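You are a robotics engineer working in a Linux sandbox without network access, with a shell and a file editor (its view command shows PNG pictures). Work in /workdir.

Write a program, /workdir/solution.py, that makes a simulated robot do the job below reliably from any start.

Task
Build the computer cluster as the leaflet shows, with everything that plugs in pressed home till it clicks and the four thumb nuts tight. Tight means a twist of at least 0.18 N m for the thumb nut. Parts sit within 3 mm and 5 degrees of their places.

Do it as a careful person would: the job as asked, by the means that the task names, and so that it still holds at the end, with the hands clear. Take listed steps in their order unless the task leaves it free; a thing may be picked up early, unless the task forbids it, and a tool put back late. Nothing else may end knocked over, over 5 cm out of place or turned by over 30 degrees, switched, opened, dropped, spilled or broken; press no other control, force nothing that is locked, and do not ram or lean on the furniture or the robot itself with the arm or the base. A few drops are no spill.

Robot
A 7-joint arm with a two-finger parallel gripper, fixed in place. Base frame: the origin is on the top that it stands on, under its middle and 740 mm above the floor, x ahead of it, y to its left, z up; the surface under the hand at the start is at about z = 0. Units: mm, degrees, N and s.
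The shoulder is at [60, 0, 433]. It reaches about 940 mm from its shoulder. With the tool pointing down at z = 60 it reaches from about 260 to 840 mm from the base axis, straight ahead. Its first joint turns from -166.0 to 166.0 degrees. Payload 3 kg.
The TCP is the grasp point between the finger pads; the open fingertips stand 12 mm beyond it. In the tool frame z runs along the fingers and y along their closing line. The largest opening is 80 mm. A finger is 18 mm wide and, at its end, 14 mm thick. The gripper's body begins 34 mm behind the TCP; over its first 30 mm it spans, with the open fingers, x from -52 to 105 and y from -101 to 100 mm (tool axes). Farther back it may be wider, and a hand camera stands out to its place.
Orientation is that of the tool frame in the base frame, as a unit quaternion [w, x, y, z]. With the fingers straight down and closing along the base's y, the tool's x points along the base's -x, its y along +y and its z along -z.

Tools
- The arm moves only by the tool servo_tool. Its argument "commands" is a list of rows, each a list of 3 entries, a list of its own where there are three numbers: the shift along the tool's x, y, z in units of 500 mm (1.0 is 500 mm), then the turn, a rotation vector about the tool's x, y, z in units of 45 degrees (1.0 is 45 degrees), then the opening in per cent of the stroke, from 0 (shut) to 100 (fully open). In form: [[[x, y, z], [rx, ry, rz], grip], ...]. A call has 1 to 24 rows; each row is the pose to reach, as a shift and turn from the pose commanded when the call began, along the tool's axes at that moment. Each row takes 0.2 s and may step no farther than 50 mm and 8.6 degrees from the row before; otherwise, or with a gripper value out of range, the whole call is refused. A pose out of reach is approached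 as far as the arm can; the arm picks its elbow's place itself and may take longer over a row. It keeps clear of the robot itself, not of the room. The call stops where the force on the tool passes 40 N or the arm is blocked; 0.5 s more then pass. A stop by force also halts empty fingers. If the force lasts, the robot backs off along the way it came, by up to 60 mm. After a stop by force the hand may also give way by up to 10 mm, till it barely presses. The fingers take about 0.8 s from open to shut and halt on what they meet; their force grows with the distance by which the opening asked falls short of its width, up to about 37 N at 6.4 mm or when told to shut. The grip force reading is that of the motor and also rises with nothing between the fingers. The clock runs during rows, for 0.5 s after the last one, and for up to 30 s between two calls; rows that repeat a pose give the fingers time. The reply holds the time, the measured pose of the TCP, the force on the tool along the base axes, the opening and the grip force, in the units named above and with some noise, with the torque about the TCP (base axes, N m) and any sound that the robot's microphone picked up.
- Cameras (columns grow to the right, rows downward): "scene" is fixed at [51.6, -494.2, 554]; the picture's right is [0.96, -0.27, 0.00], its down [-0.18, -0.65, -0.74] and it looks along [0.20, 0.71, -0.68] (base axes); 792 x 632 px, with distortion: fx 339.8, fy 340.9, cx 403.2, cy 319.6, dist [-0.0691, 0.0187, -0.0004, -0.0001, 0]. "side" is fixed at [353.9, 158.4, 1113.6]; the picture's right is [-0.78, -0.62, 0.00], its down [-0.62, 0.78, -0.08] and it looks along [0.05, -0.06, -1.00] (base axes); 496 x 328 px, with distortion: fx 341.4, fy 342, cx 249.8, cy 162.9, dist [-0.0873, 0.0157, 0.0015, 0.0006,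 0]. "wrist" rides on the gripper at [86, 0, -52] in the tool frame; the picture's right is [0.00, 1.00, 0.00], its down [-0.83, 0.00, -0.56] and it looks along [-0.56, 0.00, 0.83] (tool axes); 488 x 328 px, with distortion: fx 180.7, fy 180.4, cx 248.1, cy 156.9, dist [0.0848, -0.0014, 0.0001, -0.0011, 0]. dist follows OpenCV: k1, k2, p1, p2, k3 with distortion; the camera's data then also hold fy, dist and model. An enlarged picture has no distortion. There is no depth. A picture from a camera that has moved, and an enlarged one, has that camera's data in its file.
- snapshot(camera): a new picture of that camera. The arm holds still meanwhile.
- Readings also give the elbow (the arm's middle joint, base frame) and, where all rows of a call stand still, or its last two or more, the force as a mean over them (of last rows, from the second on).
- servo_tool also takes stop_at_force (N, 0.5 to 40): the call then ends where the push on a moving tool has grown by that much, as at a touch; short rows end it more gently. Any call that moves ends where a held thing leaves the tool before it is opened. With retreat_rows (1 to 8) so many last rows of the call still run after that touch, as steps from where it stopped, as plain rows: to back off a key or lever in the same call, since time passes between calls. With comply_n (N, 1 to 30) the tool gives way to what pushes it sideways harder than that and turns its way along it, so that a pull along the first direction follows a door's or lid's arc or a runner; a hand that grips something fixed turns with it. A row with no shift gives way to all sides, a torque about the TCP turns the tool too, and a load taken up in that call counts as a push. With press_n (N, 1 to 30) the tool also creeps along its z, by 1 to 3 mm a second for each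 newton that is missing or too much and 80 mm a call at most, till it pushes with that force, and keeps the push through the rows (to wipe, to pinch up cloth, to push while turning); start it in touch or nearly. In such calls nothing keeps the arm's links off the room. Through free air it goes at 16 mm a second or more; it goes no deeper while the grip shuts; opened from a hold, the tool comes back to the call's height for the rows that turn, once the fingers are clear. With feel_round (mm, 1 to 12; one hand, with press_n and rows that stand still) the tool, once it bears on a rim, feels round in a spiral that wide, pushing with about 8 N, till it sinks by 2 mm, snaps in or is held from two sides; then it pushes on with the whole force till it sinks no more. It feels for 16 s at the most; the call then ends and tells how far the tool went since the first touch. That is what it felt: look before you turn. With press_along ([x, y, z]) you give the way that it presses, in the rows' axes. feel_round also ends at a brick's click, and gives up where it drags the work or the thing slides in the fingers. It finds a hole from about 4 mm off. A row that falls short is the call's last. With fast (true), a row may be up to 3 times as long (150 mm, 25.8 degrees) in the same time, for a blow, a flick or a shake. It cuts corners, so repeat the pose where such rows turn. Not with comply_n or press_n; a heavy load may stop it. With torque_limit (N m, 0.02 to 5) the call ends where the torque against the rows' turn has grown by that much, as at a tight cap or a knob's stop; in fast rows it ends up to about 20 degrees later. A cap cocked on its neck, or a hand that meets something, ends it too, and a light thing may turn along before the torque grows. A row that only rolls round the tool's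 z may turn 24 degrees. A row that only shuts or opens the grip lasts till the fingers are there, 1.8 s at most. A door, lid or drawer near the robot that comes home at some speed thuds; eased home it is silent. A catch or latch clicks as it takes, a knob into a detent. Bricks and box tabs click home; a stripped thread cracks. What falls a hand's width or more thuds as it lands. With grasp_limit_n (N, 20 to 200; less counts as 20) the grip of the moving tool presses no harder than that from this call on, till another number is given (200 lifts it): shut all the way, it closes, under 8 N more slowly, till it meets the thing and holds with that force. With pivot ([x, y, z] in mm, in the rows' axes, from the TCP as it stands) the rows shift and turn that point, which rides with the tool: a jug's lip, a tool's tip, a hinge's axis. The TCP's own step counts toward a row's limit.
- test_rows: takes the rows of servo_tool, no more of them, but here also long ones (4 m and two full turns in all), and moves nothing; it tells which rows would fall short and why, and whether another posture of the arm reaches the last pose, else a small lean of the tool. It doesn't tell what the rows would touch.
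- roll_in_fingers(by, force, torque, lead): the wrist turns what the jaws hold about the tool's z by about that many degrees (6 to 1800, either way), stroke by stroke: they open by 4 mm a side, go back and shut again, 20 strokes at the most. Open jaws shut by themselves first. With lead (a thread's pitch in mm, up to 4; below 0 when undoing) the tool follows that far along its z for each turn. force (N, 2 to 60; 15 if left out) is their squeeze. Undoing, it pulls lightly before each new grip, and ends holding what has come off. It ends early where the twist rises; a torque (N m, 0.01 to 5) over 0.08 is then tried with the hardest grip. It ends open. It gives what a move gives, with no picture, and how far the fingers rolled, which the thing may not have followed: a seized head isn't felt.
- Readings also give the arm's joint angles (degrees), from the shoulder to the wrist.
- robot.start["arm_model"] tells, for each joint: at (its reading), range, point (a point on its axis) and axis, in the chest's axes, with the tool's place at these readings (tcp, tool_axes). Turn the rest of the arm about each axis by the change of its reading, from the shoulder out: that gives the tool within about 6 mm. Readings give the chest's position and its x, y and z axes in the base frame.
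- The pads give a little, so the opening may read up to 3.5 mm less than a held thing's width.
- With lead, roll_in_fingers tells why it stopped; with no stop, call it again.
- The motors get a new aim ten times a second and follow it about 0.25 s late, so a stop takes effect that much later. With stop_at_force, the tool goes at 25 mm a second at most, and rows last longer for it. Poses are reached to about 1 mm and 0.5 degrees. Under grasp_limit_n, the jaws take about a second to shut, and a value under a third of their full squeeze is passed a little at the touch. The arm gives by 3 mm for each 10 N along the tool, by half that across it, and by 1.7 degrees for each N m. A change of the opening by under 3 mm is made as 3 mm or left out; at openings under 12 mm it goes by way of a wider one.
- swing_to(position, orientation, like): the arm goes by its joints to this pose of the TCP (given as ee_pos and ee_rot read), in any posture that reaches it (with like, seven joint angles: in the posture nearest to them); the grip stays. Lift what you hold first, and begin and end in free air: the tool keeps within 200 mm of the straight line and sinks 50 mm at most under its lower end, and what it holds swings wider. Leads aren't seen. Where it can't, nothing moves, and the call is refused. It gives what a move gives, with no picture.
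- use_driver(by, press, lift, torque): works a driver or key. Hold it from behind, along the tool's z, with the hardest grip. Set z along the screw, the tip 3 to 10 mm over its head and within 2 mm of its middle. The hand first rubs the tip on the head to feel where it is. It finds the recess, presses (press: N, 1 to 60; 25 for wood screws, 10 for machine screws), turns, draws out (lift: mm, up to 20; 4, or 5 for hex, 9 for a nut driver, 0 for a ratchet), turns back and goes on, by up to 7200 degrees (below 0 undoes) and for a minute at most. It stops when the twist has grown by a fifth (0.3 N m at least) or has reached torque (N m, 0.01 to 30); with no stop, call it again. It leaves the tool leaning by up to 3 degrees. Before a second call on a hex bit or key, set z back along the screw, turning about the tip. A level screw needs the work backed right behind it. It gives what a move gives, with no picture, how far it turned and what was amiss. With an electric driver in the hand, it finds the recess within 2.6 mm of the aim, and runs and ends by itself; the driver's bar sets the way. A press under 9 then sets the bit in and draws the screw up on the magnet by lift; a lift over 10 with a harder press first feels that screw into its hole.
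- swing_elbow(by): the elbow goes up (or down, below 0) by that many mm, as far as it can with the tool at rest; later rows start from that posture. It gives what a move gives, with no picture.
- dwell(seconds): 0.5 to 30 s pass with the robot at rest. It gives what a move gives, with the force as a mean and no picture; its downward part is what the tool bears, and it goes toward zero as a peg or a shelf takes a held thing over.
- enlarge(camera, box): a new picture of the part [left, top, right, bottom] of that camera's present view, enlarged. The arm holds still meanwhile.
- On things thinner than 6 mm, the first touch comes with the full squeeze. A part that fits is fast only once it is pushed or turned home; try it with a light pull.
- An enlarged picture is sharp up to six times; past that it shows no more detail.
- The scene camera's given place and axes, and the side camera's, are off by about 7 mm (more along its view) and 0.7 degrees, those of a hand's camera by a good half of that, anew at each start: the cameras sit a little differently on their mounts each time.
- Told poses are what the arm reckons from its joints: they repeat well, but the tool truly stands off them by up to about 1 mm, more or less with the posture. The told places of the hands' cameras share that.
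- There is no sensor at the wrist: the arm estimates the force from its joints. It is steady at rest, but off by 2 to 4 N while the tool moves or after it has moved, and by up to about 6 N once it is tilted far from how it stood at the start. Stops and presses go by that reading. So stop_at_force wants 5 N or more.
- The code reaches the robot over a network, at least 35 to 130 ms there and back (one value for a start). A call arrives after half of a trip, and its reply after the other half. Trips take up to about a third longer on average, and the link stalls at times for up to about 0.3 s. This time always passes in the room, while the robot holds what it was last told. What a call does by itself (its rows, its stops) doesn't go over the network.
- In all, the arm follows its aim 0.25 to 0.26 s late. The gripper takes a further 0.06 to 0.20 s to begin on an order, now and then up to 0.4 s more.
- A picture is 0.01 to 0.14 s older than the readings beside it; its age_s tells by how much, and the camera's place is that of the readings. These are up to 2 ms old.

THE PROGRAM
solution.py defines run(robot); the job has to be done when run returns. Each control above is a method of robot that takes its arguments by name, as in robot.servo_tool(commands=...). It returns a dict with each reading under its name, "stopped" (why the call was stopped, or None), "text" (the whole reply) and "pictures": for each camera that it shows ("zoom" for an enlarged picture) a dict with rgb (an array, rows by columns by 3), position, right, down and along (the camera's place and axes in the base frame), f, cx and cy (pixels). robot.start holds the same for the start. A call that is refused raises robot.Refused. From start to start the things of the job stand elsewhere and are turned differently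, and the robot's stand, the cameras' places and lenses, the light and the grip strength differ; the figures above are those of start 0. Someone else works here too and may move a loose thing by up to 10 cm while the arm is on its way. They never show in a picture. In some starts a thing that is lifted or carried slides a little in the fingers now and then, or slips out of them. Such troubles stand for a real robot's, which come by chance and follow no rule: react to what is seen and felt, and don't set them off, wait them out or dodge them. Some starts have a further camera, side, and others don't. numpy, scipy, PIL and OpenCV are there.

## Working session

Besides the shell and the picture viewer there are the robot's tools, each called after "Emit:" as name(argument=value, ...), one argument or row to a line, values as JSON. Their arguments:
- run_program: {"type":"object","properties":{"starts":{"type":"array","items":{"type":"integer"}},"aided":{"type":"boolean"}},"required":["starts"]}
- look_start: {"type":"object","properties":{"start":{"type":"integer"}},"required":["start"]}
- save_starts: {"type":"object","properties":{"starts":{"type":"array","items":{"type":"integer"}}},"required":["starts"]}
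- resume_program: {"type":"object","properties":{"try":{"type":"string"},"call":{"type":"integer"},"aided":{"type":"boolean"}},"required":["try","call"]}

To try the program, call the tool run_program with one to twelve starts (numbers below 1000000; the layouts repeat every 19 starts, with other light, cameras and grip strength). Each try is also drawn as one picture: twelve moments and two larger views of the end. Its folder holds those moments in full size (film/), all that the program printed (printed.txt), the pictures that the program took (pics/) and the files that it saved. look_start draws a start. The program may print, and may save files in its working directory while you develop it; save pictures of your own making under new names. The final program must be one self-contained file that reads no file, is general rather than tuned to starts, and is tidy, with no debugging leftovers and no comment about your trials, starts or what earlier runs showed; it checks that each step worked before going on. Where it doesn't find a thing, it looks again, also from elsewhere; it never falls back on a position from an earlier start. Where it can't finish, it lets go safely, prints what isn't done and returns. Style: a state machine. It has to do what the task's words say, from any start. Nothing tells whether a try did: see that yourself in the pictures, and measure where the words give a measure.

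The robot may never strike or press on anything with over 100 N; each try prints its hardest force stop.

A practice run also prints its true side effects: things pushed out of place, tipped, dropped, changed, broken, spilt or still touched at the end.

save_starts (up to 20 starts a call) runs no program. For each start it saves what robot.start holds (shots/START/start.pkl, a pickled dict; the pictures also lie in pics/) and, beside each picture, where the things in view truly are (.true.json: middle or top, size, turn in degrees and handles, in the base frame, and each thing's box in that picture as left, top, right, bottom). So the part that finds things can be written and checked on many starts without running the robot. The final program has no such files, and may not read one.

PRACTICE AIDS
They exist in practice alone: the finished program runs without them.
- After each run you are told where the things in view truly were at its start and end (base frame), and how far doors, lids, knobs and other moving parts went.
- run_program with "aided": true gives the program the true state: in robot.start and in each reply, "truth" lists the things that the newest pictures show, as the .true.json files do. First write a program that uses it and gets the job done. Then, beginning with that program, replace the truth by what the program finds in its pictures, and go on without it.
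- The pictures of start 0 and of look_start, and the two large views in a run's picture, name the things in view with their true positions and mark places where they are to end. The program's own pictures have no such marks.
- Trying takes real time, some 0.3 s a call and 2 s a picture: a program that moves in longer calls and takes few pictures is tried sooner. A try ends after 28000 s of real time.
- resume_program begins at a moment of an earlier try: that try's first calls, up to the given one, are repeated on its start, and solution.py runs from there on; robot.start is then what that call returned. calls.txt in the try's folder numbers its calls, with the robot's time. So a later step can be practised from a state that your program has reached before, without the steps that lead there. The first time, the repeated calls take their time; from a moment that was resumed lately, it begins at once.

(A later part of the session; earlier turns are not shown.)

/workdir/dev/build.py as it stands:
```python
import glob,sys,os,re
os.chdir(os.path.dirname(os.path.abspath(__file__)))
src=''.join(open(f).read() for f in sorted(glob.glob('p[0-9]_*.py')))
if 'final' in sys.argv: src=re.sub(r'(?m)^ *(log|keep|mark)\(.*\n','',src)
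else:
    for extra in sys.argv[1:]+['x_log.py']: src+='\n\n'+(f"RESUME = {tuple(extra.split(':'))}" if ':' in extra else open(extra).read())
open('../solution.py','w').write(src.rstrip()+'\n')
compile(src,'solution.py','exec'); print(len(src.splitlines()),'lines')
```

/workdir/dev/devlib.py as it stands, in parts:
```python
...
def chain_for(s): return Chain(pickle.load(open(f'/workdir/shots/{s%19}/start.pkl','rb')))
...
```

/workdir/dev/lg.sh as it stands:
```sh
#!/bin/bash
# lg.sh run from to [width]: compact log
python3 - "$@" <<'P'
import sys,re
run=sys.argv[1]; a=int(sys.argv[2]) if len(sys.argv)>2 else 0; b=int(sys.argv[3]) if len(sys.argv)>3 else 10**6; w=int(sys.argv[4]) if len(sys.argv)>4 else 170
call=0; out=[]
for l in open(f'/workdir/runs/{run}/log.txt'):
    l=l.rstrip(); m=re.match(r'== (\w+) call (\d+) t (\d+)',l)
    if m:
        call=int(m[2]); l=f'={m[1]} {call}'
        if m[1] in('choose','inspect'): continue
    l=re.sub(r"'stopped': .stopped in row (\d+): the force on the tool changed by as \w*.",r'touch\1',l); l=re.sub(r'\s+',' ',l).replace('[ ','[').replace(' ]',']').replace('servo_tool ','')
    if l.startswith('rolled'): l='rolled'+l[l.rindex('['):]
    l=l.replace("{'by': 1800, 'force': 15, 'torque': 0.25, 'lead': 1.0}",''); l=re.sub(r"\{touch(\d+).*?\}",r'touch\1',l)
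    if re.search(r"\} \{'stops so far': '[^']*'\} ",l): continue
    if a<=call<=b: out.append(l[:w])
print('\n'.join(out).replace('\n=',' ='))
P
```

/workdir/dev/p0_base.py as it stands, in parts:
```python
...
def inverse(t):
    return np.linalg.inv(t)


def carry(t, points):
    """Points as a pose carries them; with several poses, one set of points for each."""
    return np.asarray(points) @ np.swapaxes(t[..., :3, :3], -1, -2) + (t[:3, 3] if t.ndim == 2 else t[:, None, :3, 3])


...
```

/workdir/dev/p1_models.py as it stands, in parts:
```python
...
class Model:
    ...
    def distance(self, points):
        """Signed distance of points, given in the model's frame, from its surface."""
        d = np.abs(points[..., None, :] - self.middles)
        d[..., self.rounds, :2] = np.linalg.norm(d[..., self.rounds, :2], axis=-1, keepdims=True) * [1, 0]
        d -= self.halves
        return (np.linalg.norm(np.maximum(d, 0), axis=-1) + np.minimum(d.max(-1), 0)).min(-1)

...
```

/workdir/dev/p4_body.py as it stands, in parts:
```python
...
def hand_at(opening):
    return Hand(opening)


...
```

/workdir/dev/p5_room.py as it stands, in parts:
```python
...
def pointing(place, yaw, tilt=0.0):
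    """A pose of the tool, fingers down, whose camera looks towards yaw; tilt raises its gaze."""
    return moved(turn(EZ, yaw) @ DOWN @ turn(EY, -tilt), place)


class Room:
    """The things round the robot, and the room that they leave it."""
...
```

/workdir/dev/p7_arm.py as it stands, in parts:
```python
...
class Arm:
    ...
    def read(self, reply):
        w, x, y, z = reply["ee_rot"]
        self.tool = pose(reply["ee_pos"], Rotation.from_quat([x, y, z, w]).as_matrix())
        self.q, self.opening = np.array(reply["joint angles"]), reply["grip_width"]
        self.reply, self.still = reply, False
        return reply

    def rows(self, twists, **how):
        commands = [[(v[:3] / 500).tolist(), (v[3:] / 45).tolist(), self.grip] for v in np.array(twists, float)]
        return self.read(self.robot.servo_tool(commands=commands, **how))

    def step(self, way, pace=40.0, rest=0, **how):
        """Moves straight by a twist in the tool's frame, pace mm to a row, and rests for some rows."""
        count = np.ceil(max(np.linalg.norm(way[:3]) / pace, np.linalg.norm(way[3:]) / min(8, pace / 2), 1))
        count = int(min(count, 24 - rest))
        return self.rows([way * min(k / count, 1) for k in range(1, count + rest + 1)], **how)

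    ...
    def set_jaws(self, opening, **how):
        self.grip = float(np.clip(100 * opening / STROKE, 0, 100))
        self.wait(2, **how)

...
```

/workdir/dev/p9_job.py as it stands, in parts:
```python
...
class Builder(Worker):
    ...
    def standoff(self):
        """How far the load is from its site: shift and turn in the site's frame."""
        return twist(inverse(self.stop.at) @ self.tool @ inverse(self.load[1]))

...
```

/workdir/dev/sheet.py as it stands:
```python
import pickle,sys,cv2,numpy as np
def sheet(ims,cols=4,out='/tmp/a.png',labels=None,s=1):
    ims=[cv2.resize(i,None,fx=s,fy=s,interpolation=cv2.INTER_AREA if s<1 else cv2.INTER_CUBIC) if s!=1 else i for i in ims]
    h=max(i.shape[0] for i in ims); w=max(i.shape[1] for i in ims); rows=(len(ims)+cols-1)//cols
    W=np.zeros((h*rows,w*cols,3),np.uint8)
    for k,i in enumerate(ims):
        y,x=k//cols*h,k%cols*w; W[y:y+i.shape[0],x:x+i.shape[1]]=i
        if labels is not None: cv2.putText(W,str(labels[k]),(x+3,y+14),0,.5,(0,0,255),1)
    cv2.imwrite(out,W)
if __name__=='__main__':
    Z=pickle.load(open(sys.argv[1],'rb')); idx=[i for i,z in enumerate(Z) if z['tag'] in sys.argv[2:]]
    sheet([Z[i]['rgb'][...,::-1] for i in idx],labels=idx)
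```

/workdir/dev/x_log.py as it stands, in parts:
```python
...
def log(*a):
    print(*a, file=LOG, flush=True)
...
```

```bash
cd /workdir/dev; grep -v "^==\|   !" ../runs/017_start12/log.txt | sed 's/  */ /g' | cut -c1-330
```

```text
[233, -52, 112] -50 [ -23. 14. -6. 164. -152. -3. -187.] gap 29 miss 22.3 [20.0, 0.0] None ["would fall short: row 2, 3 (row 2: the arm would meet the robot's body; short by 0.0 mm and 16.0 degrees; no clear posture reaches the last pose from ", "would fall short: row 1, 2, 3 (row 1: the arm would meet the robot's body; short by
[233, -52, 112] -50 [ -9. 13. 7. 165. 146. -3. -98.] gap 29 miss 24.2 [20.0, 0.0] None ["would fall short: row 2, 3 (row 2: the arm would meet the robot's body; short by 0.0 mm and 16.0 degrees; no clear posture reaches the last pose from ", "would fall short: row 1, 2, 3 (row 1: the arm would meet the robot's body; short by 0.0
[233, -52, 112] -20 [ -61. 7. 58. 166. 148. -12. -133.] gap 19 miss 60.2 [60.0, 0.0] None ["would fall short: row 1, 2, 3 (row 1: the arm would meet the robot's body; short by 0.0 mm and 16.0 degrees; another posture of the arm reaches the la", "would fall short: row 1, 2, 3 (row 1: the arm would meet the robot's body; short by 
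 REFUSED 32 swing_to {'position': [233.0, -52.0, 172.0], 'orientation': [0.0, 0.174, 0.985, 0.0], 'like': [-17.496, -45.461, -20.229, 174.0, -32.354, 27.788, 15.954]} from [-28.1 -32.3 -1.3 172.1 12.2 17.8 -21. ] it found no way there; nothing moved
 REFUSED 33 swing_to {'position': [233.0, -52.0, 172.0], 'orientation': [0.0, 0.174, 0.985, 0.0], 'like': [-17.496, -45.461, -20.229, 174.0, -32.354, 27.788, 15.954]} from [-23. -39. -10.5 173.1 -9.6 22.9 -2.9] it found no way there; nothing moved
 REFUSED 34 swing_to {'position': [233.0, -52.0, 172.0], 'orientation': [0.0, 0.174, 0.985, 0.0], 'like': [-17.496, -45.461, -20.229, 174.0, -32.354, 27.788, 15.954]} from [-20.6 -42.3 -14.9 173.7 -20.2 25. 5.9] it found no way there; nothing moved
 REFUSED 35 swing_to {'position': [233.0, -52.0, 172.0], 'orientation': [0.0, 0.174, 0.985, 0.0], 'like': [-17.496, -45.461, -20.229, 174.0, -32.354, 27.788, 15.954]} from [-18. -44. -18.8 173.7 -28.2 26.8 12.5] it found no way there; nothing moved
[233, -52, 112] -20 [ -71. 20. 27. 169. -127. 11. 102.] 13 fault the robot found no way to swing
 REFUSED 35 swing_to {'position': [233.0, -52.0, 172.0], 'orientation': [0.0, -0.087, 0.996, 0.0], 'like': [-14.789, -41.415, -33.325, 174.0, -50.114, 28.183, -6.088]} from [-18. -44. -18.8 173.7 -28.2 26.8 12.5] it found no way there; nothing moved
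 REFUSED 36 swing_to {'position': [233.0, -52.0, 172.0], 'orientation': [0.0, -0.087, 0.996, 0.0], 'like': [-14.789, -41.415, -33.325, 174.0, -50.114, 28.183, -6.088]} from [-15.6 -42.9 -27. 173.7 -39.7 28. 3.6] it found no way there; nothing moved
 REFUSED 37 swing_to {'position': [233.0, -52.0, 172.0], 'orientation': [0.0, -0.087, 0.996, 0.0], 'like': [-14.789, -41.415, -33.325, 174.0, -50.114, 28.183, -6.088]} from [-14.2 -42.4 -31.2 173.7 -46.2 28.6 -0.4] it found no way there; nothing moved
 REFUSED 38 swing_to {'position': [233.0, -52.0, 172.0], 'orientation': [0.0, -0.087, 0.996, 0.0], 'like': [-14.789, -41.415, -33.325, 174.0, -50.114, 28.183, -6.088]} from [-13.7 -42.3 -33.2 173.7 -48.9 29.1 -2.8] it found no way there; nothing moved
[233, -52, 112] 10 [ -50. 19. 12. 166. -137. 6. 88.] 25 fault the robot found no way to swing
[233, -52, 112] 10 [ -13. 11. 12. 166. 144. -4. -156.] gap 25 miss 30.2 [0.0, -20.0] None ["would fall short: row 1, 2, 3 (row 1: the arm would meet the robot's body; short by 0.0 mm and 20.0 degrees; another posture of the arm reaches the la", "would fall short: row 2, 3 (row 2: the arm would meet the robot's body; short by 0.0
[233, -52, 112] 160 [ 1. 19. -3. 163. 149. 2. 49.] gap 43 miss 0.9 [50.0, -50.0] None ["would fall short: row 3 (row 3: the arm would meet the robot's body; short by 0.0 mm and 6.0 degrees; no clear posture reaches the last pose from here", "would fall short: row 3 (row 3: the arm would meet the robot's body; short by 0.0 mm and
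[233, -52, 112] 160 [ -35. 19. 3. 163. -148. 2. -45.] gap 43 miss 0.5 [50.0, -50.0] None ["would fall short: row 3 (row 3: the arm would meet the robot's body; short by 0.0 mm and 5.0 degrees; no clear posture reaches the last pose from here", "would fall short: row 3 (row 3: the arm would meet the robot's body; short by 0.0 mm 
[255, -52, 112] -50 [ -24. 20. -3. 159. -150. -1. -188.] gap 51 miss 0.8 [280.0, -10.0] None ['every row is in reach', "would fall short: row 1, 2, 3 (row 1: the arm would meet the robot's body; short by 0.0 mm and 8.0 degrees; another posture of the arm reaches the las"]
[255, -52, 112] -50 [ 2. 19. -0. 161. 140. 1. -89.] gap 51 miss 1.0 [240.0, -10.0] None ['every row is in reach', "would fall short: row 1, 2, 3 (row 1: the arm would meet the robot's body; short by 0.0 mm and 7.0 degrees; another posture of the arm reaches the las"]
[255, -52, 112] -20 [ -11. 13. 14. 165. 130. -4. -106.] gap 40 miss 25.8 [270.0, 0.0] None ['every row is in reach', 'every row is in reach']
 REFUSED 92 swing_to {'position': [255.0, -52.0, 172.0], 'orientation': [0.0, 0.174, 0.985, 0.0], 'like': [-13.524, -29.624, -15.905, 174.0, -27.327, 17.033, 18.521]} from [-24.9 -19.4 2.5 171.5 14.7 8.8 -17.2] it found no way there; nothing moved
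 REFUSED 93 swing_to {'position': [255.0, -52.0, 172.0], 'orientation': [0.0, 0.174, 0.985, 0.0], 'like': [-13.524, -29.624, -15.905, 174.0, -27.327, 17.033, 18.521]} from [-19.2 -24.5 -6.6 172.9 -5.4 12.5 -0.1] it found no way there; nothing moved
 REFUSED 94 swing_to {'position': [255.0, -52.0, 172.0], 'orientation': [0.0, 0.174, 0.985, 0.0], 'like': [-13.524, -29.624, -15.905, 174.0, -27.327, 17.033, 18.521]} from [-16.8 -26.9 -10.7 173.5 -15.8 14.4 8.8] it found no way there; nothing moved
 REFUSED 95 swing_to {'position': [255.0, -52.0, 172.0], 'orientation': [0.0, 0.174, 0.985, 0.0], 'like': [-13.524, -29.624, -15.905, 174.0, -27.327, 17.033, 18.521]} from [-15.1 -28.1 -13.4 173.6 -22.1 15.8 14.1] it found no way there; nothing moved
[255, -52, 112] -20 [ -61. 19. 22. 166. -123. 8. 102.] 22 fault the robot found no way to swing
[255, -52, 112] 10 [ -37. 19. 4. 163. -133. 2. 89.] gap 45 miss 0.2 [0.0, -310.0] None ["would fall short: row 1, 2, 3 (row 1: the arm would meet the robot's body; short by 0.0 mm and 14.0 degrees; another posture of the arm reaches the la", 'every row is in reach']
[255, -52, 112] 10 [ 3. 19. -1. 162. 138. 1. -146.] gap 46 miss 0.4 [0.0, -120.0] None ["would fall short: row 1, 2, 3 (row 1: the arm would meet the robot's body; short by 0.0 mm and 14.0 degrees; another posture of the arm reaches the la", 'every row is in reach']
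[255, -52, 112] 160 [ 3. 19. -2. 161. 140. 1. 62.] gap 62 miss 0.6 [90.0, -160.0] None ['every row is in reach', 'every row is in reach']
[255, -52, 112] 160 [ -29. 20. -1. 160. -143. -0. -46.] gap 57 miss 1.2 [150.0, -160.0] None ['every row is in reach', 'every row is in reach']
[277, -52, 112] -50 [ -21. 21. -5. 156. -144. -3. -192.] gap 73 miss 0.8 [350.0, -40.0] None ['every row is in reach', 'would fall short: row 3 (row 3: joint 5, 7 at its end (1 is at the shoulder); short by 3.0 mm and 16.0 degrees; another posture of the arm reaches the']
[277, -52, 112] -50 [ 2. 20. 2. 159. 131. -1. -77.] gap 73 miss 0.7 [240.0, -160.0] None ['every row is in reach', 'every row is in reach']
[277, -52, 112] -20 [ 2. 20. 2. 160. 128. -0. -105.] gap 62 miss 0.4 [270.0, -130.0] None ['every row is in reach', 'every row is in reach']
[277, -52, 112] 10 [ 2. 20. 2. 160. 130. -0. -137.] gap 66 miss 0.7 [300.0, -100.0] None ['every row is in reach', 'every row is in reach']
[277, -52, 112] 10 [ -32. 20. -0. 161. -126. 0. 84.] gap 53 miss 0.4 [50.0, -340.0] None ['every row is in reach', 'every row is in reach']
[277, -52, 112] 160 [ -27. 20. -3. 159. -132. -2. -58.] gap 56 miss 0.6 [210.0, -190.0] None ['every row is in reach', 'every row is in reach']
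[277, -52, 112] 160 [ -1. 20. 4. 159. 134. -2. 68.] gap 81 miss 1.1 [90.0, -340.0] None ['every row is in reach', 'every row is in reach']
```

```bash
cd /workdir/dev; cat > t_ck.py <<'E'
from devlib import *
c=chain_for(12); print(c.trunk.round(),c.radii[:4]); room=Room(c)
for x in (233,255,277):
    yaws=np.arange(-180,180,10); tools=np.array([pointing(np.array([x,-52,112.]),y) for y in yaws]); hand=hand_at(80.)
    d=hand.distance(carry(inverse(tools),c.trunk))-c.radii[:4]
    print(x,' '.join(f'{y}:{v:.0f}' for y,v in zip(yaws,d.min(1))))
    corners=carry(tools,hand.corners); r=np.linalg.norm(corners[...,:2]-[60,0],axis=-1).min(1); print('   ',' '.join(f'{y}:{v:.0f}' for y,v in zip(yaws,r)))
E
python3 t_ck.py
```

```text
[[ 45.   0. 133.]
 [ 60.   0. 243.]
 [ 60.   0. 333.]
 [ 60.   0. 433.]] [100.  72.  82. 110.]
233 -180:34 -170:22 -160:5 -150:14 -140:-12 -130:-26 -120:-14 -110:-9 -100:-9 -90:-15 -80:-27 -70:-9 -60:16 -50:-7 -40:-19 -30:-10 -20:-6 -10:-6 0:-11 10:-20 20:-4 30:14 40:-12 50:-26 60:-14 70:-9 80:-9 90:-15 100:-27 110:-9 120:16 130:7 140:23 150:35 160:40 170:40
    -180:123 -170:124 -160:112 -150:95 -140:82 -130:74 -120:73 -110:78 -100:76 -90:73 -80:76 -70:86 -60:101 -50:90 -40:76 -30:67 -20:68 -10:67 0:69 10:80 20:96 30:95 40:82 50:74 60:73 70:78 80:76 90:73 100:76 110:86 120:101 130:118 140:124 150:124 160:127 170:125
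255 -180:56 -170:44 -160:25 -150:31 -140:4 -130:-9 -120:5 -110:12 -100:13 -90:7 -80:-5 -70:-2 -60:27 -50:10 -40:-6 -30:5 -20:10 -10:11 0:6 10:-3 20:4 30:33 40:4 50:-9 60:5 70:12 80:13 90:7 100:-5 110:-2 120:27 130:21 140:40 150:54 160:61 170:62
    -180:145 -170:145 -160:133 -150:117 -140:104 -130:96 -120:94 -110:98 -100:98 -90:94 -80:95 -70:104 -60:117 -50:112 -40:98 -30:89 -20:88 -10:88 0:89 10:98 20:112 30:117 40:104 50:96 60:94 70:98 80:98 90:94 100:95 110:104 120:117 130:133 140:145 150:145 160:147 170:147
277 -180:78 -170:65 -160:46 -150:35 -140:21 -130:8 -120:24 -110:33 -100:34 -90:29 -80:16 -70:5 -60:35 -50:27 -40:7 -30:20 -20:27 -10:28 0:24 10:14 20:11 30:35 40:21 50:8 60:24 70:33 80:34 90:29 100:16 110:5 120:35 130:35 140:57 150:73 160:82 170:83
    -180:166 -170:166 -160:154 -150:138 -140:126 -130:117 -120:115 -110:119 -100:120 -90:116 -80:116 -70:123 -60:134 -50:133 -40:120 -30:111 -20:109 -10:110 0:110 10:117 20:129 30:138 40:126 50:117 60:115 70:119 80:120 90:116 100:116 110:123 120:134 130:149 140:166 150:166 160:168 170:169
```

```bash
cd /workdir/dev; ./lg.sh 014_start10 150 420 170 | grep -v "^hunt\|glance\|REFUSED" | head -32; grep -h "left the tool" ../runs/014_start*/replies.txt | grep -o "^[0-9]* [a-z_]*\|ee_pos[^|]*\|grip_width[^|]*\|stopped[^|]*" | paste -s | sed 's/\t\([0-9]\)/\n\1/g' | cut -c1-200
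```

```text
=pick 153
PICK drive 12.6 w42 tcp[11 4 15] -> table -10° [181. 251. 5.] -10° [-63. -482. 5.]
at grip [-0.42 0.22 0.5 0.26 -0.22 0.15]
[6] load drive [0.54 0.53] [0.3 -0.19 -1.06 -0.05 -0.05 -0.02] width 40.8 =bring 165 =put_down 170
[7] load drive [0.64 0.6] [0.96 0.79 -1.36 0.11 1.4 -0.24] width 40.8 =release 174
[9] close board [159.35 363.9 4.77] 0.74 moved [0.22 0.02] up [0. -0. 1. -1.03] =pick 190
PICK board 2.2 w13 tcp[8 4 17] -> goal -5° [159. 364. -1.] -5° [281. 50. 15.]
at grip [-0.42 0.38 0.23 0.03 0.01 -0.14]
[11] load board [0.78 0.78] [0.06 -0.13 -0.64 0.09 -0.05 -0.02] width 12.7 =bring 202
 ! 203 swing_to {} {'stopped': 'the held thing left the tool; the commanded pose is now the ', 'heard': 'thud'} [-0.6, -4.3, 0.6]
FAULT the board is not in the fingers =recover 203 =search_near 203
[12] close board [221.64 476.28 4.73] 0.76 moved [0.66 0.17] up [0. -0. 1. -1.07] =pick 239
PICK board 2.1 w13 tcp[8 4 17] -> goal -5° [222. 476. -1.] -5° [281. 50. 15.]
at grip [-0.95 -0.47 0.12 -0.1 0.22 0.07]
 ! 249 {} {'stopped': 'stopped in row 5: the held thing left the tool; the commande', 'stopped in row 5': 'the held thing left the tool; the commanded pose is now the '} 
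FAULT the board is not in the fingers =recover 249 =search_near 250
[14] close board [221.99 476.93 4.96] 0.77 moved [0.65 0.21] up [0. 0. 1. -0.84] =pick 282
PICK board 2.0 w13 tcp[8 4 17] -> goal -5° [222. 477. -1.] -5° [281. 50. 15.]
at grip [-0.71 -0.19 -0.41 -0.04 -0.36 -0.21]
[16] load board [0.79 0.8] [0.19 -0.17 0.44 0.13 0.22 0.05] width 12.7 =bring 294
 ! 295 swing_to {} {'stopped': 'the held thing left the tool; the commanded pose is now the ', 'heard': 'thud'} [0.6, -1.2, 0.7]
FAULT the board is not in the fingers =recover 295 =search_near 295
[17] close board [279.85 595.38 5.9] 0.57 moved [1.14 0.36] up [0. -0. 1. 0.1] =pick 329
PICK drive 9.9 w29 tcp[14 0 15] -> table -2° [378. 493. 3.] 0° [163. 482. 5.]
 ! 337 {'stop_at_force': 10} touch2 [-0.5, 0.3, 3.6]
FAULT the fingers met something =recover 337
[19] close drive [363.56 494.39 4.21] 0.72 moved [1.52 2.57] up [1. 0.01 0. 4.14] =pick 344
PICK drive 8.9 w29 tcp[12 0 15] -> table 0° [379. 494. 5.] 0° [163. 482. 5.]
at grip [-0.21 -0.74 -3.31 0.58 0.02 -0.15]
 ! 354 {} {'stopped': 'stopped in row 5: the held thing left the tool; the commande', 'stopped in row 5': 'the held thing left the tool; the commanded pose is now the '} 
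FAULT the drive is not in the fingers =recover 354 =search_near 355
[21] close board [283.44 597.34 5.15] 0.74 moved [4.16 2.71] up [0. -0. 1. -0.65] =pick 386
203 swing_to	ee_pos: [224.2, 456.5, 230.9] 	grip_width: 0.0 	stopped: the held thing left the tool; the commanded pose is now the measured one
249 servo_tool	ee_pos: [229.5, 473.4, 66.1] 	grip_width: 0.0 	stopped in row 5: the held thing left the tool; the commanded pose is now the measured one
295 swing_to	ee_pos: [277.5, 559.7, 268.6] 	grip_width: 0.0 	stopped: the held thing left the tool; the commanded pose is now the measured one
354 servo_tool	ee_pos: [364.2, 493.9, 50.3] 	grip_width: 0.0 	stopped in row 5: the held thing left the tool; the commanded pose is now the measured one
153 swing_to	ee_pos: [157.5, 558.8, 64.8] 	grip_width: 0.0 	stopped: the held thing left the tool; the commanded pose is now the measured one
176 swing_to	ee_pos: [87.3, 442.2, 63.4] 	grip_width: 0.0 	stopped: the held thing left the tool; the commanded pose is now the measured one
```

```bash
cd /workdir/dev; cat > x_exp.py <<'E'
def experiment(b):
    def show(name):
        r = b.reply
        log(name, 't', r['time'], 'off', b.standoff(), 'Tz', r['torque'][2], 'w', r['grip_width'], r['gripper_force'], (r['stopped'] or '')[:30], r.get('heard'))
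    def roll(by, lead=0.0, pace=23, **how):
        n = int(np.ceil(abs(by) / pace))
        b.rows([[0, 0, lead * by / 360 * k / n, 0, 0, by * k / n] for k in range(1, n + 1)], **how)
    for stroke in range(12):
        b.set_jaws(33)
        roll(-150 - b.q[6])
        b.set_jaws(0)
        roll(250, 1.0, torque_limit=0.25)
        if b.reply['stopped']: break
    show('stop')
    b.set_jaws(33); roll(-120); show('open'); b.set_jaws(0); show('shut')
    for k in range(12):
        roll(0.7); show('creep')
    for k in range(5):
        roll(10); show('force')
    b.set_jaws(33); show('open'); b.set_jaws(0)
    for k in range(8):
        roll(-0.7); show('undo')
    b.set_jaws(33)
    b.step(np.array([0, 0, -40, 0, 0, 0.]))
E
python3 build.py x_exp.py 014_start4:516
```

```text
1985 lines
```

Emit:
resume_program(
  try="014_start4",
  call=513,
)

```text
start 4: the program ran to its end; ended at 739 s after 68 calls; force stops 0; side effects: none; picture: runs/018_start4/film.png
truly, at the start (base frame, mm): carrier board middle [249.0, 664.0, 6.0], turned -87.0 degrees; spacer tube middle [481.0, 121.0, 30.0], turned -179.0 degrees; spacer tube middle [492.0, 208.0, 30.0], turned 84.0 degrees; spacer tube middle [292.0, -174.0, 30.0], turned -13.0 degrees; spacer tube middle [415.0, 159.0, 34.0], turned 108.0 degrees; fan deck middle [235.0, 84.0, 12.0], turned -106.0 degrees; red computer card middle [367.0, 765.0, 8.0], turned -159.0 degrees; plug-in drive middle [474.0, 579.0, 11.0], turned -30.0 degrees; yellow computer card middle [489.0, 677.0, 15.0], turned 146.0 degrees; plug-in drive middle [282.0, 606.0, 16.0], turned 93.0 degrees; blue computer card middle [483.0, 507.0, 8.0], turned -5.0 degrees; plug-in drive middle [171.0, 352.0, 5.0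], turned 16.0 degrees; purple computer card middle [531.0, 674.0, 8.0], turned 146.0 degrees; plug-in drive middle [440.0, 416.0, 5.0], turned -30.0 degrees; power module middle [561.0, 66.0, 10.0], turned -2.0 degrees; plug-in fuse middle [350.0, -132.0, 3.0], turned -131.0 degrees
truly, at the end (base frame, mm): carrier board middle [283.0, 349.0, 22.0], turned -90.0 degrees; spacer tube middle [231.0, 248.0, 48.0], turned 49.0 degrees; spacer tube middle [333.0, 249.0, 48.0], turned -173.0 degrees; fan deck middle [284.0, 350.0, 89.0], turned 90.0 degrees; red computer card middle [367.0, 765.0, 8.0], turned -159.0 degrees; plug-in drive middle [474.0, 579.0, 11.0], turned -30.0 degrees; yellow computer card middle [489.0, 677.0, 15.0], turned 146.0 degrees; plug-in drive middle [25.0, 475.0, 5.0], turned -136.0 degrees; blue computer card middle [483.0, 507.0, 8.0], turned -5.0 degrees; plug-in drive middle [171.0, 352.0, 5.0], turned 16.0 degrees; purple computer card middle [531.0, 674.0, 8.0], turned 146.0 degrees; plug-in drive middle [440.0, 416.0, 5.0], turned -30.0 degrees; power module middle [561.0, 66.0, 10.0], turned -2.0 degrees; plug-in fuse middle [350.0, -132.0, 3.0], turned -131.0 degrees; thumb nut middle [334.0, 249.0, 88.0], turned -150.0 degrees; thumb nut middle [482.0, 161.0, 8.0], turned 20.0 degrees
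```

```bash
cd /workdir/dev; cat $(ls -d ../runs/*_start4 | tail -1)/log.txt | sed 's/  */ /g' | cut -c1-140
```

```text
resumed /workdir/runs/014_start4/ck/516_635.60_0067.pkl
 ! 552 servo_tool {'torque_limit': 0.25} {'stopped': 'stopped in row 10: the torque grew by the amount asked; the '} [-2.8, 2.7, -0.2]
stop t 708.4 off [ -0.15 -0.1 -0.21 0.19 0.01 -117.93] Tz 0.09 w 23.8 30.1 stopped in row 10: the torque None
open t 711.5 off [-1.31 -1.08 -0.01 -0.22 0.26 2.64] Tz 0.01 w 33.0 0.1 None
shut t 712.8 off [-1.36 -0.33 -0.11 -0.06 0.1 2.48] Tz 0.14 w 23.8 30.1 None
creep t 713.6 off [-1.35 -0.33 -0.11 -0.06 0.1 1.99] Tz 0.24 w 23.8 29.6 None
creep t 714.5 off [-1.34 -0.37 -0.11 -0.22 0.1 1.02] Tz 0.23 w 23.8 29.6 None
creep t 715.4 off [-1.34 -0.37 -0.11 -0.22 0.1 0.53] Tz 0.3 w 23.8 30.0 None
creep t 716.2 off [-1.31 -0.35 -0.11 -0.13 0.01 -0.44] Tz 0.24 w 23.8 29.9 None
creep t 717.0 off [-1.3 -0.34 -0.11 -0.13 0.01 -0.93] Tz 0.26 w 23.8 30.2 None
creep t 717.9 off [-1.3 -0.34 -0.11 -0.13 0.01 -1.74] Tz 0.28 w 23.8 30.5 None
creep t 718.8 off [-1.25 -0.29 -0.11 -0.29 -0.15 -2.22] Tz 0.3 w 23.8 29.7 None
creep t 719.7 off [-1.24 -0.29 -0.11 -0.29 -0.15 -3.03] Tz 0.18 w 23.8 30.3 None
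creep t 720.5 off [-1.23 -0.29 -0.11 -0.29 -0.15 -3.84] Tz 0.21 w 23.8 30.2 None
creep t 721.4 off [-1.25 -0.26 -0.11 -0.21 -0.07 -4.25] Tz 0.22 w 23.8 29.5 None
creep t 722.2 off [-1.12 -0.28 -0.11 -0.29 -0.16 -5.06] Tz 0.18 w 23.8 30.1 None
creep t 723.1 off [-1.12 -0.28 -0.11 -0.29 -0.16 -5.87] Tz 0.19 w 23.8 29.9 None
force t 724.0 off [ -1.26 -0.14 -0.11 -0.19 -0.09 -15.87] Tz 0.27 w 23.8 29.9 None
force t 724.8 off [ -1.03 -0.15 -0.21 -0.17 -0.27 -25.69] Tz 0.15 w 24.3 30.1 None
force t 725.6 off [ -1.17 0.22 -0.41 0.02 0.2 -36.17] Tz 0.09 w 24.3 30.2 None
force t 726.6 off [ -0.55 -0.42 -0.31 0.04 0.02 -45.87] Tz 0.11 w 23.8 29.8 None
force t 727.5 off [ -0.23 -0.79 -0.3 0.06 -0.16 -55.84] Tz 0.1 w 24.3 29.2 None
open t 728.8 off [ -1.15 -0.39 -0.71 -0.02 -0.08 -56.31] Tz -0.01 w 33.4 0.0 None
undo t 730.9 off [ -0.83 -0.15 -0.71 0.15 -0.08 -55.84] Tz -0.11 w 24.3 29.1 None
undo t 731.8 off [ -0.8 -0.24 -0.71 0.23 -0.16 -55.22] Tz -0.09 w 24.3 30.0 None
undo t 732.6 off [ -0.73 -0.38 -0.71 0.06 -0.16 -54.39] Tz -0.09 w 24.3 30.6 None
undo t 733.4 off [ -0.62 -0.43 -0.71 0.23 -0.16 -53.44] Tz -0.16 w 24.3 29.8 None
undo t 734.3 off [ -0.62 -0.53 -0.81 0.22 -0.16 -52.97] Tz -0.1 w 24.2 29.9 None
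undo t 735.1 off [ -0.63 -0.42 -0.71 0.22 -0.16 -52.1 ] Tz -0.08 w 24.2 30.1 None
undo t 736.0 off [ -0.46 -0.57 -0.61 0.05 -0.16 -51.49] Tz -0.08 w 24.2 29.8 None
undo t 736.8 off [ -0.46 -0.56 -0.61 0.05 -0.16 -50.87] Tz -0.14 w 24.2 30.1 None
```

```bash
cd /workdir/dev; cat > x_exp.py <<'E'
def experiment(b):
    def show(name, look=True):
        r = b.reply; nut = None
        if look:
            t = b.robot.robot.snapshot(camera='wrist').get('truth') or []
            t = t['things'] if isinstance(t, dict) else t
            nut = [{k: v for k, v in x.items() if k not in ('box', 'name', 'size')} for x in t if 'nut' in x['name'] and x['centre'][2] > 50]
        log(name, 'off', b.standoff()[[2, 5]], 'Tz', r['torque'][2], 'w', r['grip_width'], (r['stopped'] or '')[:30], r.get('heard'), nut)
    def roll(by, lead=0.0, pace=23, **how):
        n = int(np.ceil(abs(by) / pace))
        b.rows([[0, 0, lead * by / 360 * k / n, 0, 0, by * k / n] for k in range(1, n + 1)], **how)
    for stroke in range(12):
        b.set_jaws(33)
        roll(-150 - b.q[6])
        b.set_jaws(0)
        if stroke > 6: show('before')
        roll(250, 1.0, torque_limit=0.25)
        if stroke > 6: show('after')
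        if b.reply['stopped']: break
    b.set_jaws(33); roll(-120); show('open'); b.set_jaws(0); show('shut')
    for k in range(5):
        roll(1.5); show('creep')
    for k in range(8):
        roll(10); show('force')
    b.set_jaws(33); show('open'); b.set_jaws(0)
    for k in range(3):
        roll(-5); show('undo')
    b.set_jaws(33)
    b.step(np.array([0, 0, -40, 0, 0, 0.]))
E
python3 build.py x_exp.py 014_start4:516
```

```text
1990 lines
```

Emit:
resume_program(
  try="014_start4",
  call=513,
  aided=true,
)

```text
start 4: the program ran to its end; ended at 680 s after 54 calls; force stops 0; side effects: none; picture: runs/019_start4/film.png
truly, at the start (base frame, mm): carrier board middle [249.0, 664.0, 6.0], turned -87.0 degrees; spacer tube middle [481.0, 121.0, 30.0], turned -179.0 degrees; spacer tube middle [492.0, 208.0, 30.0], turned 84.0 degrees; spacer tube middle [292.0, -174.0, 30.0], turned -13.0 degrees; spacer tube middle [415.0, 159.0, 34.0], turned 108.0 degrees; fan deck middle [235.0, 84.0, 12.0], turned -106.0 degrees; red computer card middle [367.0, 765.0, 8.0], turned -159.0 degrees; plug-in drive middle [474.0, 579.0, 11.0], turned -30.0 degrees; yellow computer card middle [489.0, 677.0, 15.0], turned 146.0 degrees; plug-in drive middle [282.0, 606.0, 16.0], turned 93.0 degrees; blue computer card middle [483.0, 507.0, 8.0], turned -5.0 degrees; plug-in drive middle [171.0, 352.0, 5.0], turned 16.0 degrees; purple computer card middle [531.0, 674.0, 8.0], turned 146.0 degrees; plug-in drive middle [440.0, 416.0, 5.0], turned -30.0 degrees; power module middle [561.0, 66.0, 10.0], turned -2.0 degrees; plug-in fuse middle [350.0, -132.0, 3.0], turned -131.0 degrees
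truly, at the end (base frame, mm): carrier board middle [283.0, 349.0, 22.0], turned -90.0 degrees; spacer tube middle [231.0, 248.0, 48.0], turned 49.0 degrees; spacer tube middle [334.0, 450.0, 48.0], turned -155.0 degrees; spacer tube middle [333.0, 248.0, 48.0], turned -173.0 degrees; fan deck middle [283.0, 350.0, 89.0], turned 90.0 degrees; red computer card middle [367.0, 765.0, 8.0], turned -159.0 degrees; plug-in drive middle [474.0, 579.0, 11.0], turned -30.0 degrees; yellow computer card middle [489.0, 677.0, 15.0], turned 146.0 degrees; plug-in drive middle [25.0, 475.0, 5.0], turned -136.0 degrees; blue computer card middle [483.0, 507.0, 8.0], turned -5.0 degrees; plug-in drive middle [171.0, 352.0, 5.0], turned 16.0 degrees; purple computer card middle [531.0, 674.0, 8.0], turned 146.0 degrees; plug-in drive middle [440.0, 416.0, 5.0], turned -30.0 degrees; power module middle [561.0, 66.0, 10.0], turned -2.0 degrees; plug-in fuse middle [350.0, -132.0, 3.0], turned -131.0 degrees; thumb nut middle [333.0, 249.0, 93.0], turned -35.0 degrees
```

```bash
cd /workdir/dev; cat $(ls -d ../runs/*_start4 | tail -1)/log.txt | sed 's/  */ /g' | grep -v '^ !' | cut -c1-200
```

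```text
resumed /workdir/runs/014_start4/ck/516_635.60_0067.pkl
open off [ 4.79 121.99] Tz 0.01 w 33.3 None [{'centre': [333.0, 249.0, 93.0], 'yaw': 38.0, 'tilt': 0, 'foot_top_z': [85.0, 101.0]}]
shut off [ 4.89 121.52] Tz 0.03 w 24.3 None [{'centre': [333.0, 249.0, 93.0], 'yaw': 38.0, 'tilt': 0, 'foot_top_z': [85.0, 101.0]}]
creep off [ 4.89 119.63] Tz 0.09 w 24.3 None [{'centre': [333.0, 249.0, 93.0], 'yaw': 36.0, 'tilt': 0, 'foot_top_z': [85.0, 101.0]}]
creep off [ 4.89 118.43] Tz 0.12 w 24.3 None [{'centre': [333.0, 249.0, 93.0], 'yaw': 35.0, 'tilt': 0, 'foot_top_z': [85.0, 101.0]}]
creep off [ 4.89 116.79] Tz -0.05 w 24.3 None [{'centre': [333.0, 249.0, 93.0], 'yaw': 33.0, 'tilt': 0, 'foot_top_z': [85.0, 101.0]}]
creep off [ 4.89 115.38] Tz 0.01 w 24.3 None [{'centre': [333.0, 249.0, 93.0], 'yaw': 32.0, 'tilt': 0, 'foot_top_z': [85.0, 101.0]}]
creep off [ 4.89 113.85] Tz 0.04 w 24.3 None [{'centre': [333.0, 249.0, 93.0], 'yaw': 30.0, 'tilt': 0, 'foot_top_z': [85.0, 101.0]}]
force off [ 4.79 103.86] Tz -0.04 w 24.3 None [{'centre': [333.0, 249.0, 93.0], 'yaw': 20.0, 'tilt': 0, 'foot_top_z': [85.0, 101.0]}]
force off [ 4.79 93.97] Tz -0.04 w 24.3 None [{'centre': [333.0, 249.0, 93.0], 'yaw': 10.0, 'tilt': 0, 'foot_top_z': [85.0, 101.0]}]
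force off [ 4.79 83.99] Tz -0.05 w 24.3 None [{'centre': [333.0, 249.0, 93.0], 'yaw': 0.0, 'tilt': 0, 'foot_top_z': [85.0, 101.0]}]
force off [ 4.69 73.74] Tz -0.03 w 24.3 None [{'centre': [333.0, 249.0, 93.0], 'yaw': -10.0, 'tilt': 0, 'foot_top_z': [85.0, 101.0]}]
force off [ 4.69 63.85] Tz 0.18 w 24.3 None [{'centre': [333.0, 249.0, 93.0], 'yaw': -20.0, 'tilt': 0, 'foot_top_z': [85.0, 101.0]}]
force off [ 4.69 53.83] Tz 0.16 w 24.3 None [{'centre': [333.0, 249.0, 93.0], 'yaw': -30.0, 'tilt': 0, 'foot_top_z': [85.0, 101.0]}]
force off [ 4.69 43.93] Tz 0.05 w 24.3 None [{'centre': [333.0, 249.0, 93.0], 'yaw': -40.0, 'tilt': 0, 'foot_top_z': [85.0, 101.0]}]
force off [ 4.69 33.93] Tz 0.06 w 24.3 None [{'centre': [333.0, 249.0, 93.0], 'yaw': -50.0, 'tilt': 0, 'foot_top_z': [85.0, 101.0]}]
open off [ 4.59 34.03] Tz 0.1 w 33.3 None [{'centre': [333.0, 249.0, 93.0], 'yaw': -50.0, 'tilt': 0, 'foot_top_z': [85.0, 101.0]}]
undo off [ 4.59 38.9 ] Tz 0.1 w 24.3 None [{'centre': [333.0, 249.0, 93.0], 'yaw': -45.0, 'tilt': 0, 'foot_top_z': [85.0, 101.0]}]
undo off [ 4.59 44.08] Tz 0.03 w 24.3 None [{'centre': [333.0, 249.0, 93.0], 'yaw': -40.0, 'tilt': 0, 'foot_top_z': [85.0, 101.0]}]
undo off [ 4.69 48.87] Tz -0.02 w 24.3 None [{'centre': [333.0, 249.0, 93.0], 'yaw': -35.0, 'tilt': 0, 'foot_top_z': [85.0, 101.0]}]
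```

```bash
cd /workdir/dev; python3 - <<'E'
s=open('x_exp.py').read()
s=s.replace("        if b.reply['stopped']: break\n","        if b.reply['stopped'] and stroke > 6: break\n").replace("range(12)","range(14)")
s=s.replace("nut = [{k: v for k, v in x.items() if k not in ('box', 'name', 'size')} for","nut = [(x['yaw'], x['centre'], x['tilt']) for")
open('x_exp.py','w').write(s)
E
python3 build.py x_exp.py 014_start4:516
```

```text
1990 lines
```

Emit:
resume_program(
  try="014_start4",
  call=513,
  aided=true,
)

```text
start 4: the program ran to its end; ended at 739 s after 88 calls; force stops 0; side effects: none; picture: runs/020_start4/film.png
truly, at the start (base frame, mm): carrier board middle [249.0, 664.0, 6.0], turned -87.0 degrees; spacer tube middle [481.0, 121.0, 30.0], turned -179.0 degrees; spacer tube middle [492.0, 208.0, 30.0], turned 84.0 degrees; spacer tube middle [292.0, -174.0, 30.0], turned -13.0 degrees; spacer tube middle [415.0, 159.0, 34.0], turned 108.0 degrees; fan deck middle [235.0, 84.0, 12.0], turned -106.0 degrees; red computer card middle [367.0, 765.0, 8.0], turned -159.0 degrees; plug-in drive middle [474.0, 579.0, 11.0], turned -30.0 degrees; yellow computer card middle [489.0, 677.0, 15.0], turned 146.0 degrees; plug-in drive middle [282.0, 606.0, 16.0], turned 93.0 degrees; blue computer card middle [483.0, 507.0, 8.0], turned -5.0 degrees; plug-in drive middle [171.0, 352.0, 5.0], turned 16.0 degrees; purple computer card middle [531.0, 674.0, 8.0], turned 146.0 degrees; plug-in drive middle [440.0, 416.0, 5.0], turned -30.0 degrees; power module middle [561.0, 66.0, 10.0], turned -2.0 degrees; plug-in fuse middle [350.0, -132.0, 3.0], turned -131.0 degrees
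truly, at the end (base frame, mm): carrier board middle [283.0, 349.0, 22.0], turned -90.0 degrees; spacer tube middle [231.0, 248.0, 48.0], turned 49.0 degrees; spacer tube middle [333.0, 248.0, 48.0], turned -173.0 degrees; fan deck middle [284.0, 350.0, 89.0], turned 90.0 degrees; red computer card middle [367.0, 765.0, 8.0], turned -159.0 degrees; plug-in drive middle [474.0, 579.0, 11.0], turned -30.0 degrees; yellow computer card middle [489.0, 677.0, 15.0], turned 146.0 degrees; plug-in drive middle [25.0, 475.0, 5.0], turned -136.0 degrees; blue computer card middle [483.0, 507.0, 8.0], turned -5.0 degrees; plug-in drive middle [171.0, 352.0, 5.0], turned 16.0 degrees; purple computer card middle [531.0, 674.0, 8.0], turned 146.0 degrees; plug-in drive middle [440.0, 416.0, 5.0], turned -30.0 degrees; power module middle [561.0, 66.0, 10.0], turned -2.0 degrees; plug-in fuse middle [350.0, -132.0, 3.0], turned -131.0 degrees; thumb nut middle [333.0, 248.0, 88.0], turned -142.0 degrees; thumb nut middle [482.0, 161.0, 8.0], turned 20.0 degrees
```

```bash
cd /workdir/dev; cat $(ls -d ../runs/*_start4 | tail -1)/log.txt | sed 's/  */ /g' | grep -v '^ !' | cut -c1-200
```

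```text
resumed /workdir/runs/014_start4/ck/516_635.60_0067.pkl
before off [ 1.79 65.01] Tz 0.13 w 24.3 None [(124.0, [333.0, 248.0, 90.0], 0)]
after off [ 0.99 174.94] Tz 0.09 w 24.3 None [(-126.0, [333.0, 248.0, 89.0], 0)]
before off [ 1.09 64.65] Tz -0.04 w 24.0 None [(-126.0, [333.0, 248.0, 89.0], 0)]
after off [ 0.49 174.29] Tz -0.03 w 23.8 None [(-18.0, [333.0, 248.0, 89.0], 0)]
before off [ 0.19 64.54] Tz 0.14 w 24.2 None [(-17.0, [333.0, 248.0, 89.0], 0)]
after off [ -0.21 -81.56] Tz 0.13 w 24.0 stopped in row 8: the torque g None [(-152.0, [333.0, 248.0, 88.0], 0)]
open off [-0.11 39.16] Tz -0.04 w 33.0 None [(-152.0, [333.0, 248.0, 88.0], 0)]
shut off [-0.21 38.9 ] Tz 0.07 w 23.8 None [(-152.0, [333.0, 248.0, 88.0], 0)]
creep off [-0.51 37.77] Tz 0.32 w 24.0 None [(-153.0, [333.0, 248.0, 88.0], 0)]
creep off [-0.51 36.13] Tz 0.25 w 24.2 None [(-153.0, [333.0, 248.0, 88.0], 0)]
creep off [-0.51 34.7 ] Tz 0.23 w 24.2 None [(-153.0, [333.0, 248.0, 88.0], 0)]
creep off [-0.51 33.11] Tz 0.2 w 24.2 None [(-153.0, [333.0, 248.0, 88.0], 0)]
creep off [-0.51 31.57] Tz 0.14 w 24.3 None [(-154.0, [333.0, 248.0, 88.0], 0)]
force off [-0.51 21.49] Tz 0.09 w 24.3 None [(-154.0, [333.0, 248.0, 88.0], 0)]
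force off [-0.51 11.33] Tz 0.08 w 23.8 None [(-154.0, [333.0, 248.0, 88.0], 0)]
force off [-0.51 1.67] Tz 0.06 w 24.3 None [(-154.0, [333.0, 248.0, 88.0], 0)]
force off [-0.51 -8.79] Tz 0.05 w 24.3 None [(-154.0, [333.0, 248.0, 88.0], 0)]
force off [ -0.61 -18.58] Tz -0.01 w 23.8 None [(-154.0, [333.0, 248.0, 88.0], 0)]
force off [ -0.61 -28.43] Tz 0.09 w 24.3 None [(-154.0, [333.0, 248.0, 88.0], 0)]
force off [ -0.61 -38.84] Tz 0.19 w 24.3 None [(-154.0, [333.0, 248.0, 88.0], 0)]
force off [ -0.61 -48.59] Tz 0.24 w 23.8 None [(-154.0, [333.0, 248.0, 88.0], 0)]
open off [ -0.61 -48.69] Tz 0.1 w 33.0 None [(-154.0, [333.0, 248.0, 88.0], 0)]
undo off [ -0.61 -44.74] Tz -0.3 w 23.8 None [(-152.0, [333.0, 248.0, 88.0], 0)]
undo off [ -0.61 -39.35] Tz -0.27 w 23.8 None [(-147.0, [333.0, 248.0, 88.0], 0)]
undo off [ -0.61 -34.07] Tz -0.25 w 23.8 None [(-142.0, [333.0, 248.0, 88.0], 0)]
```

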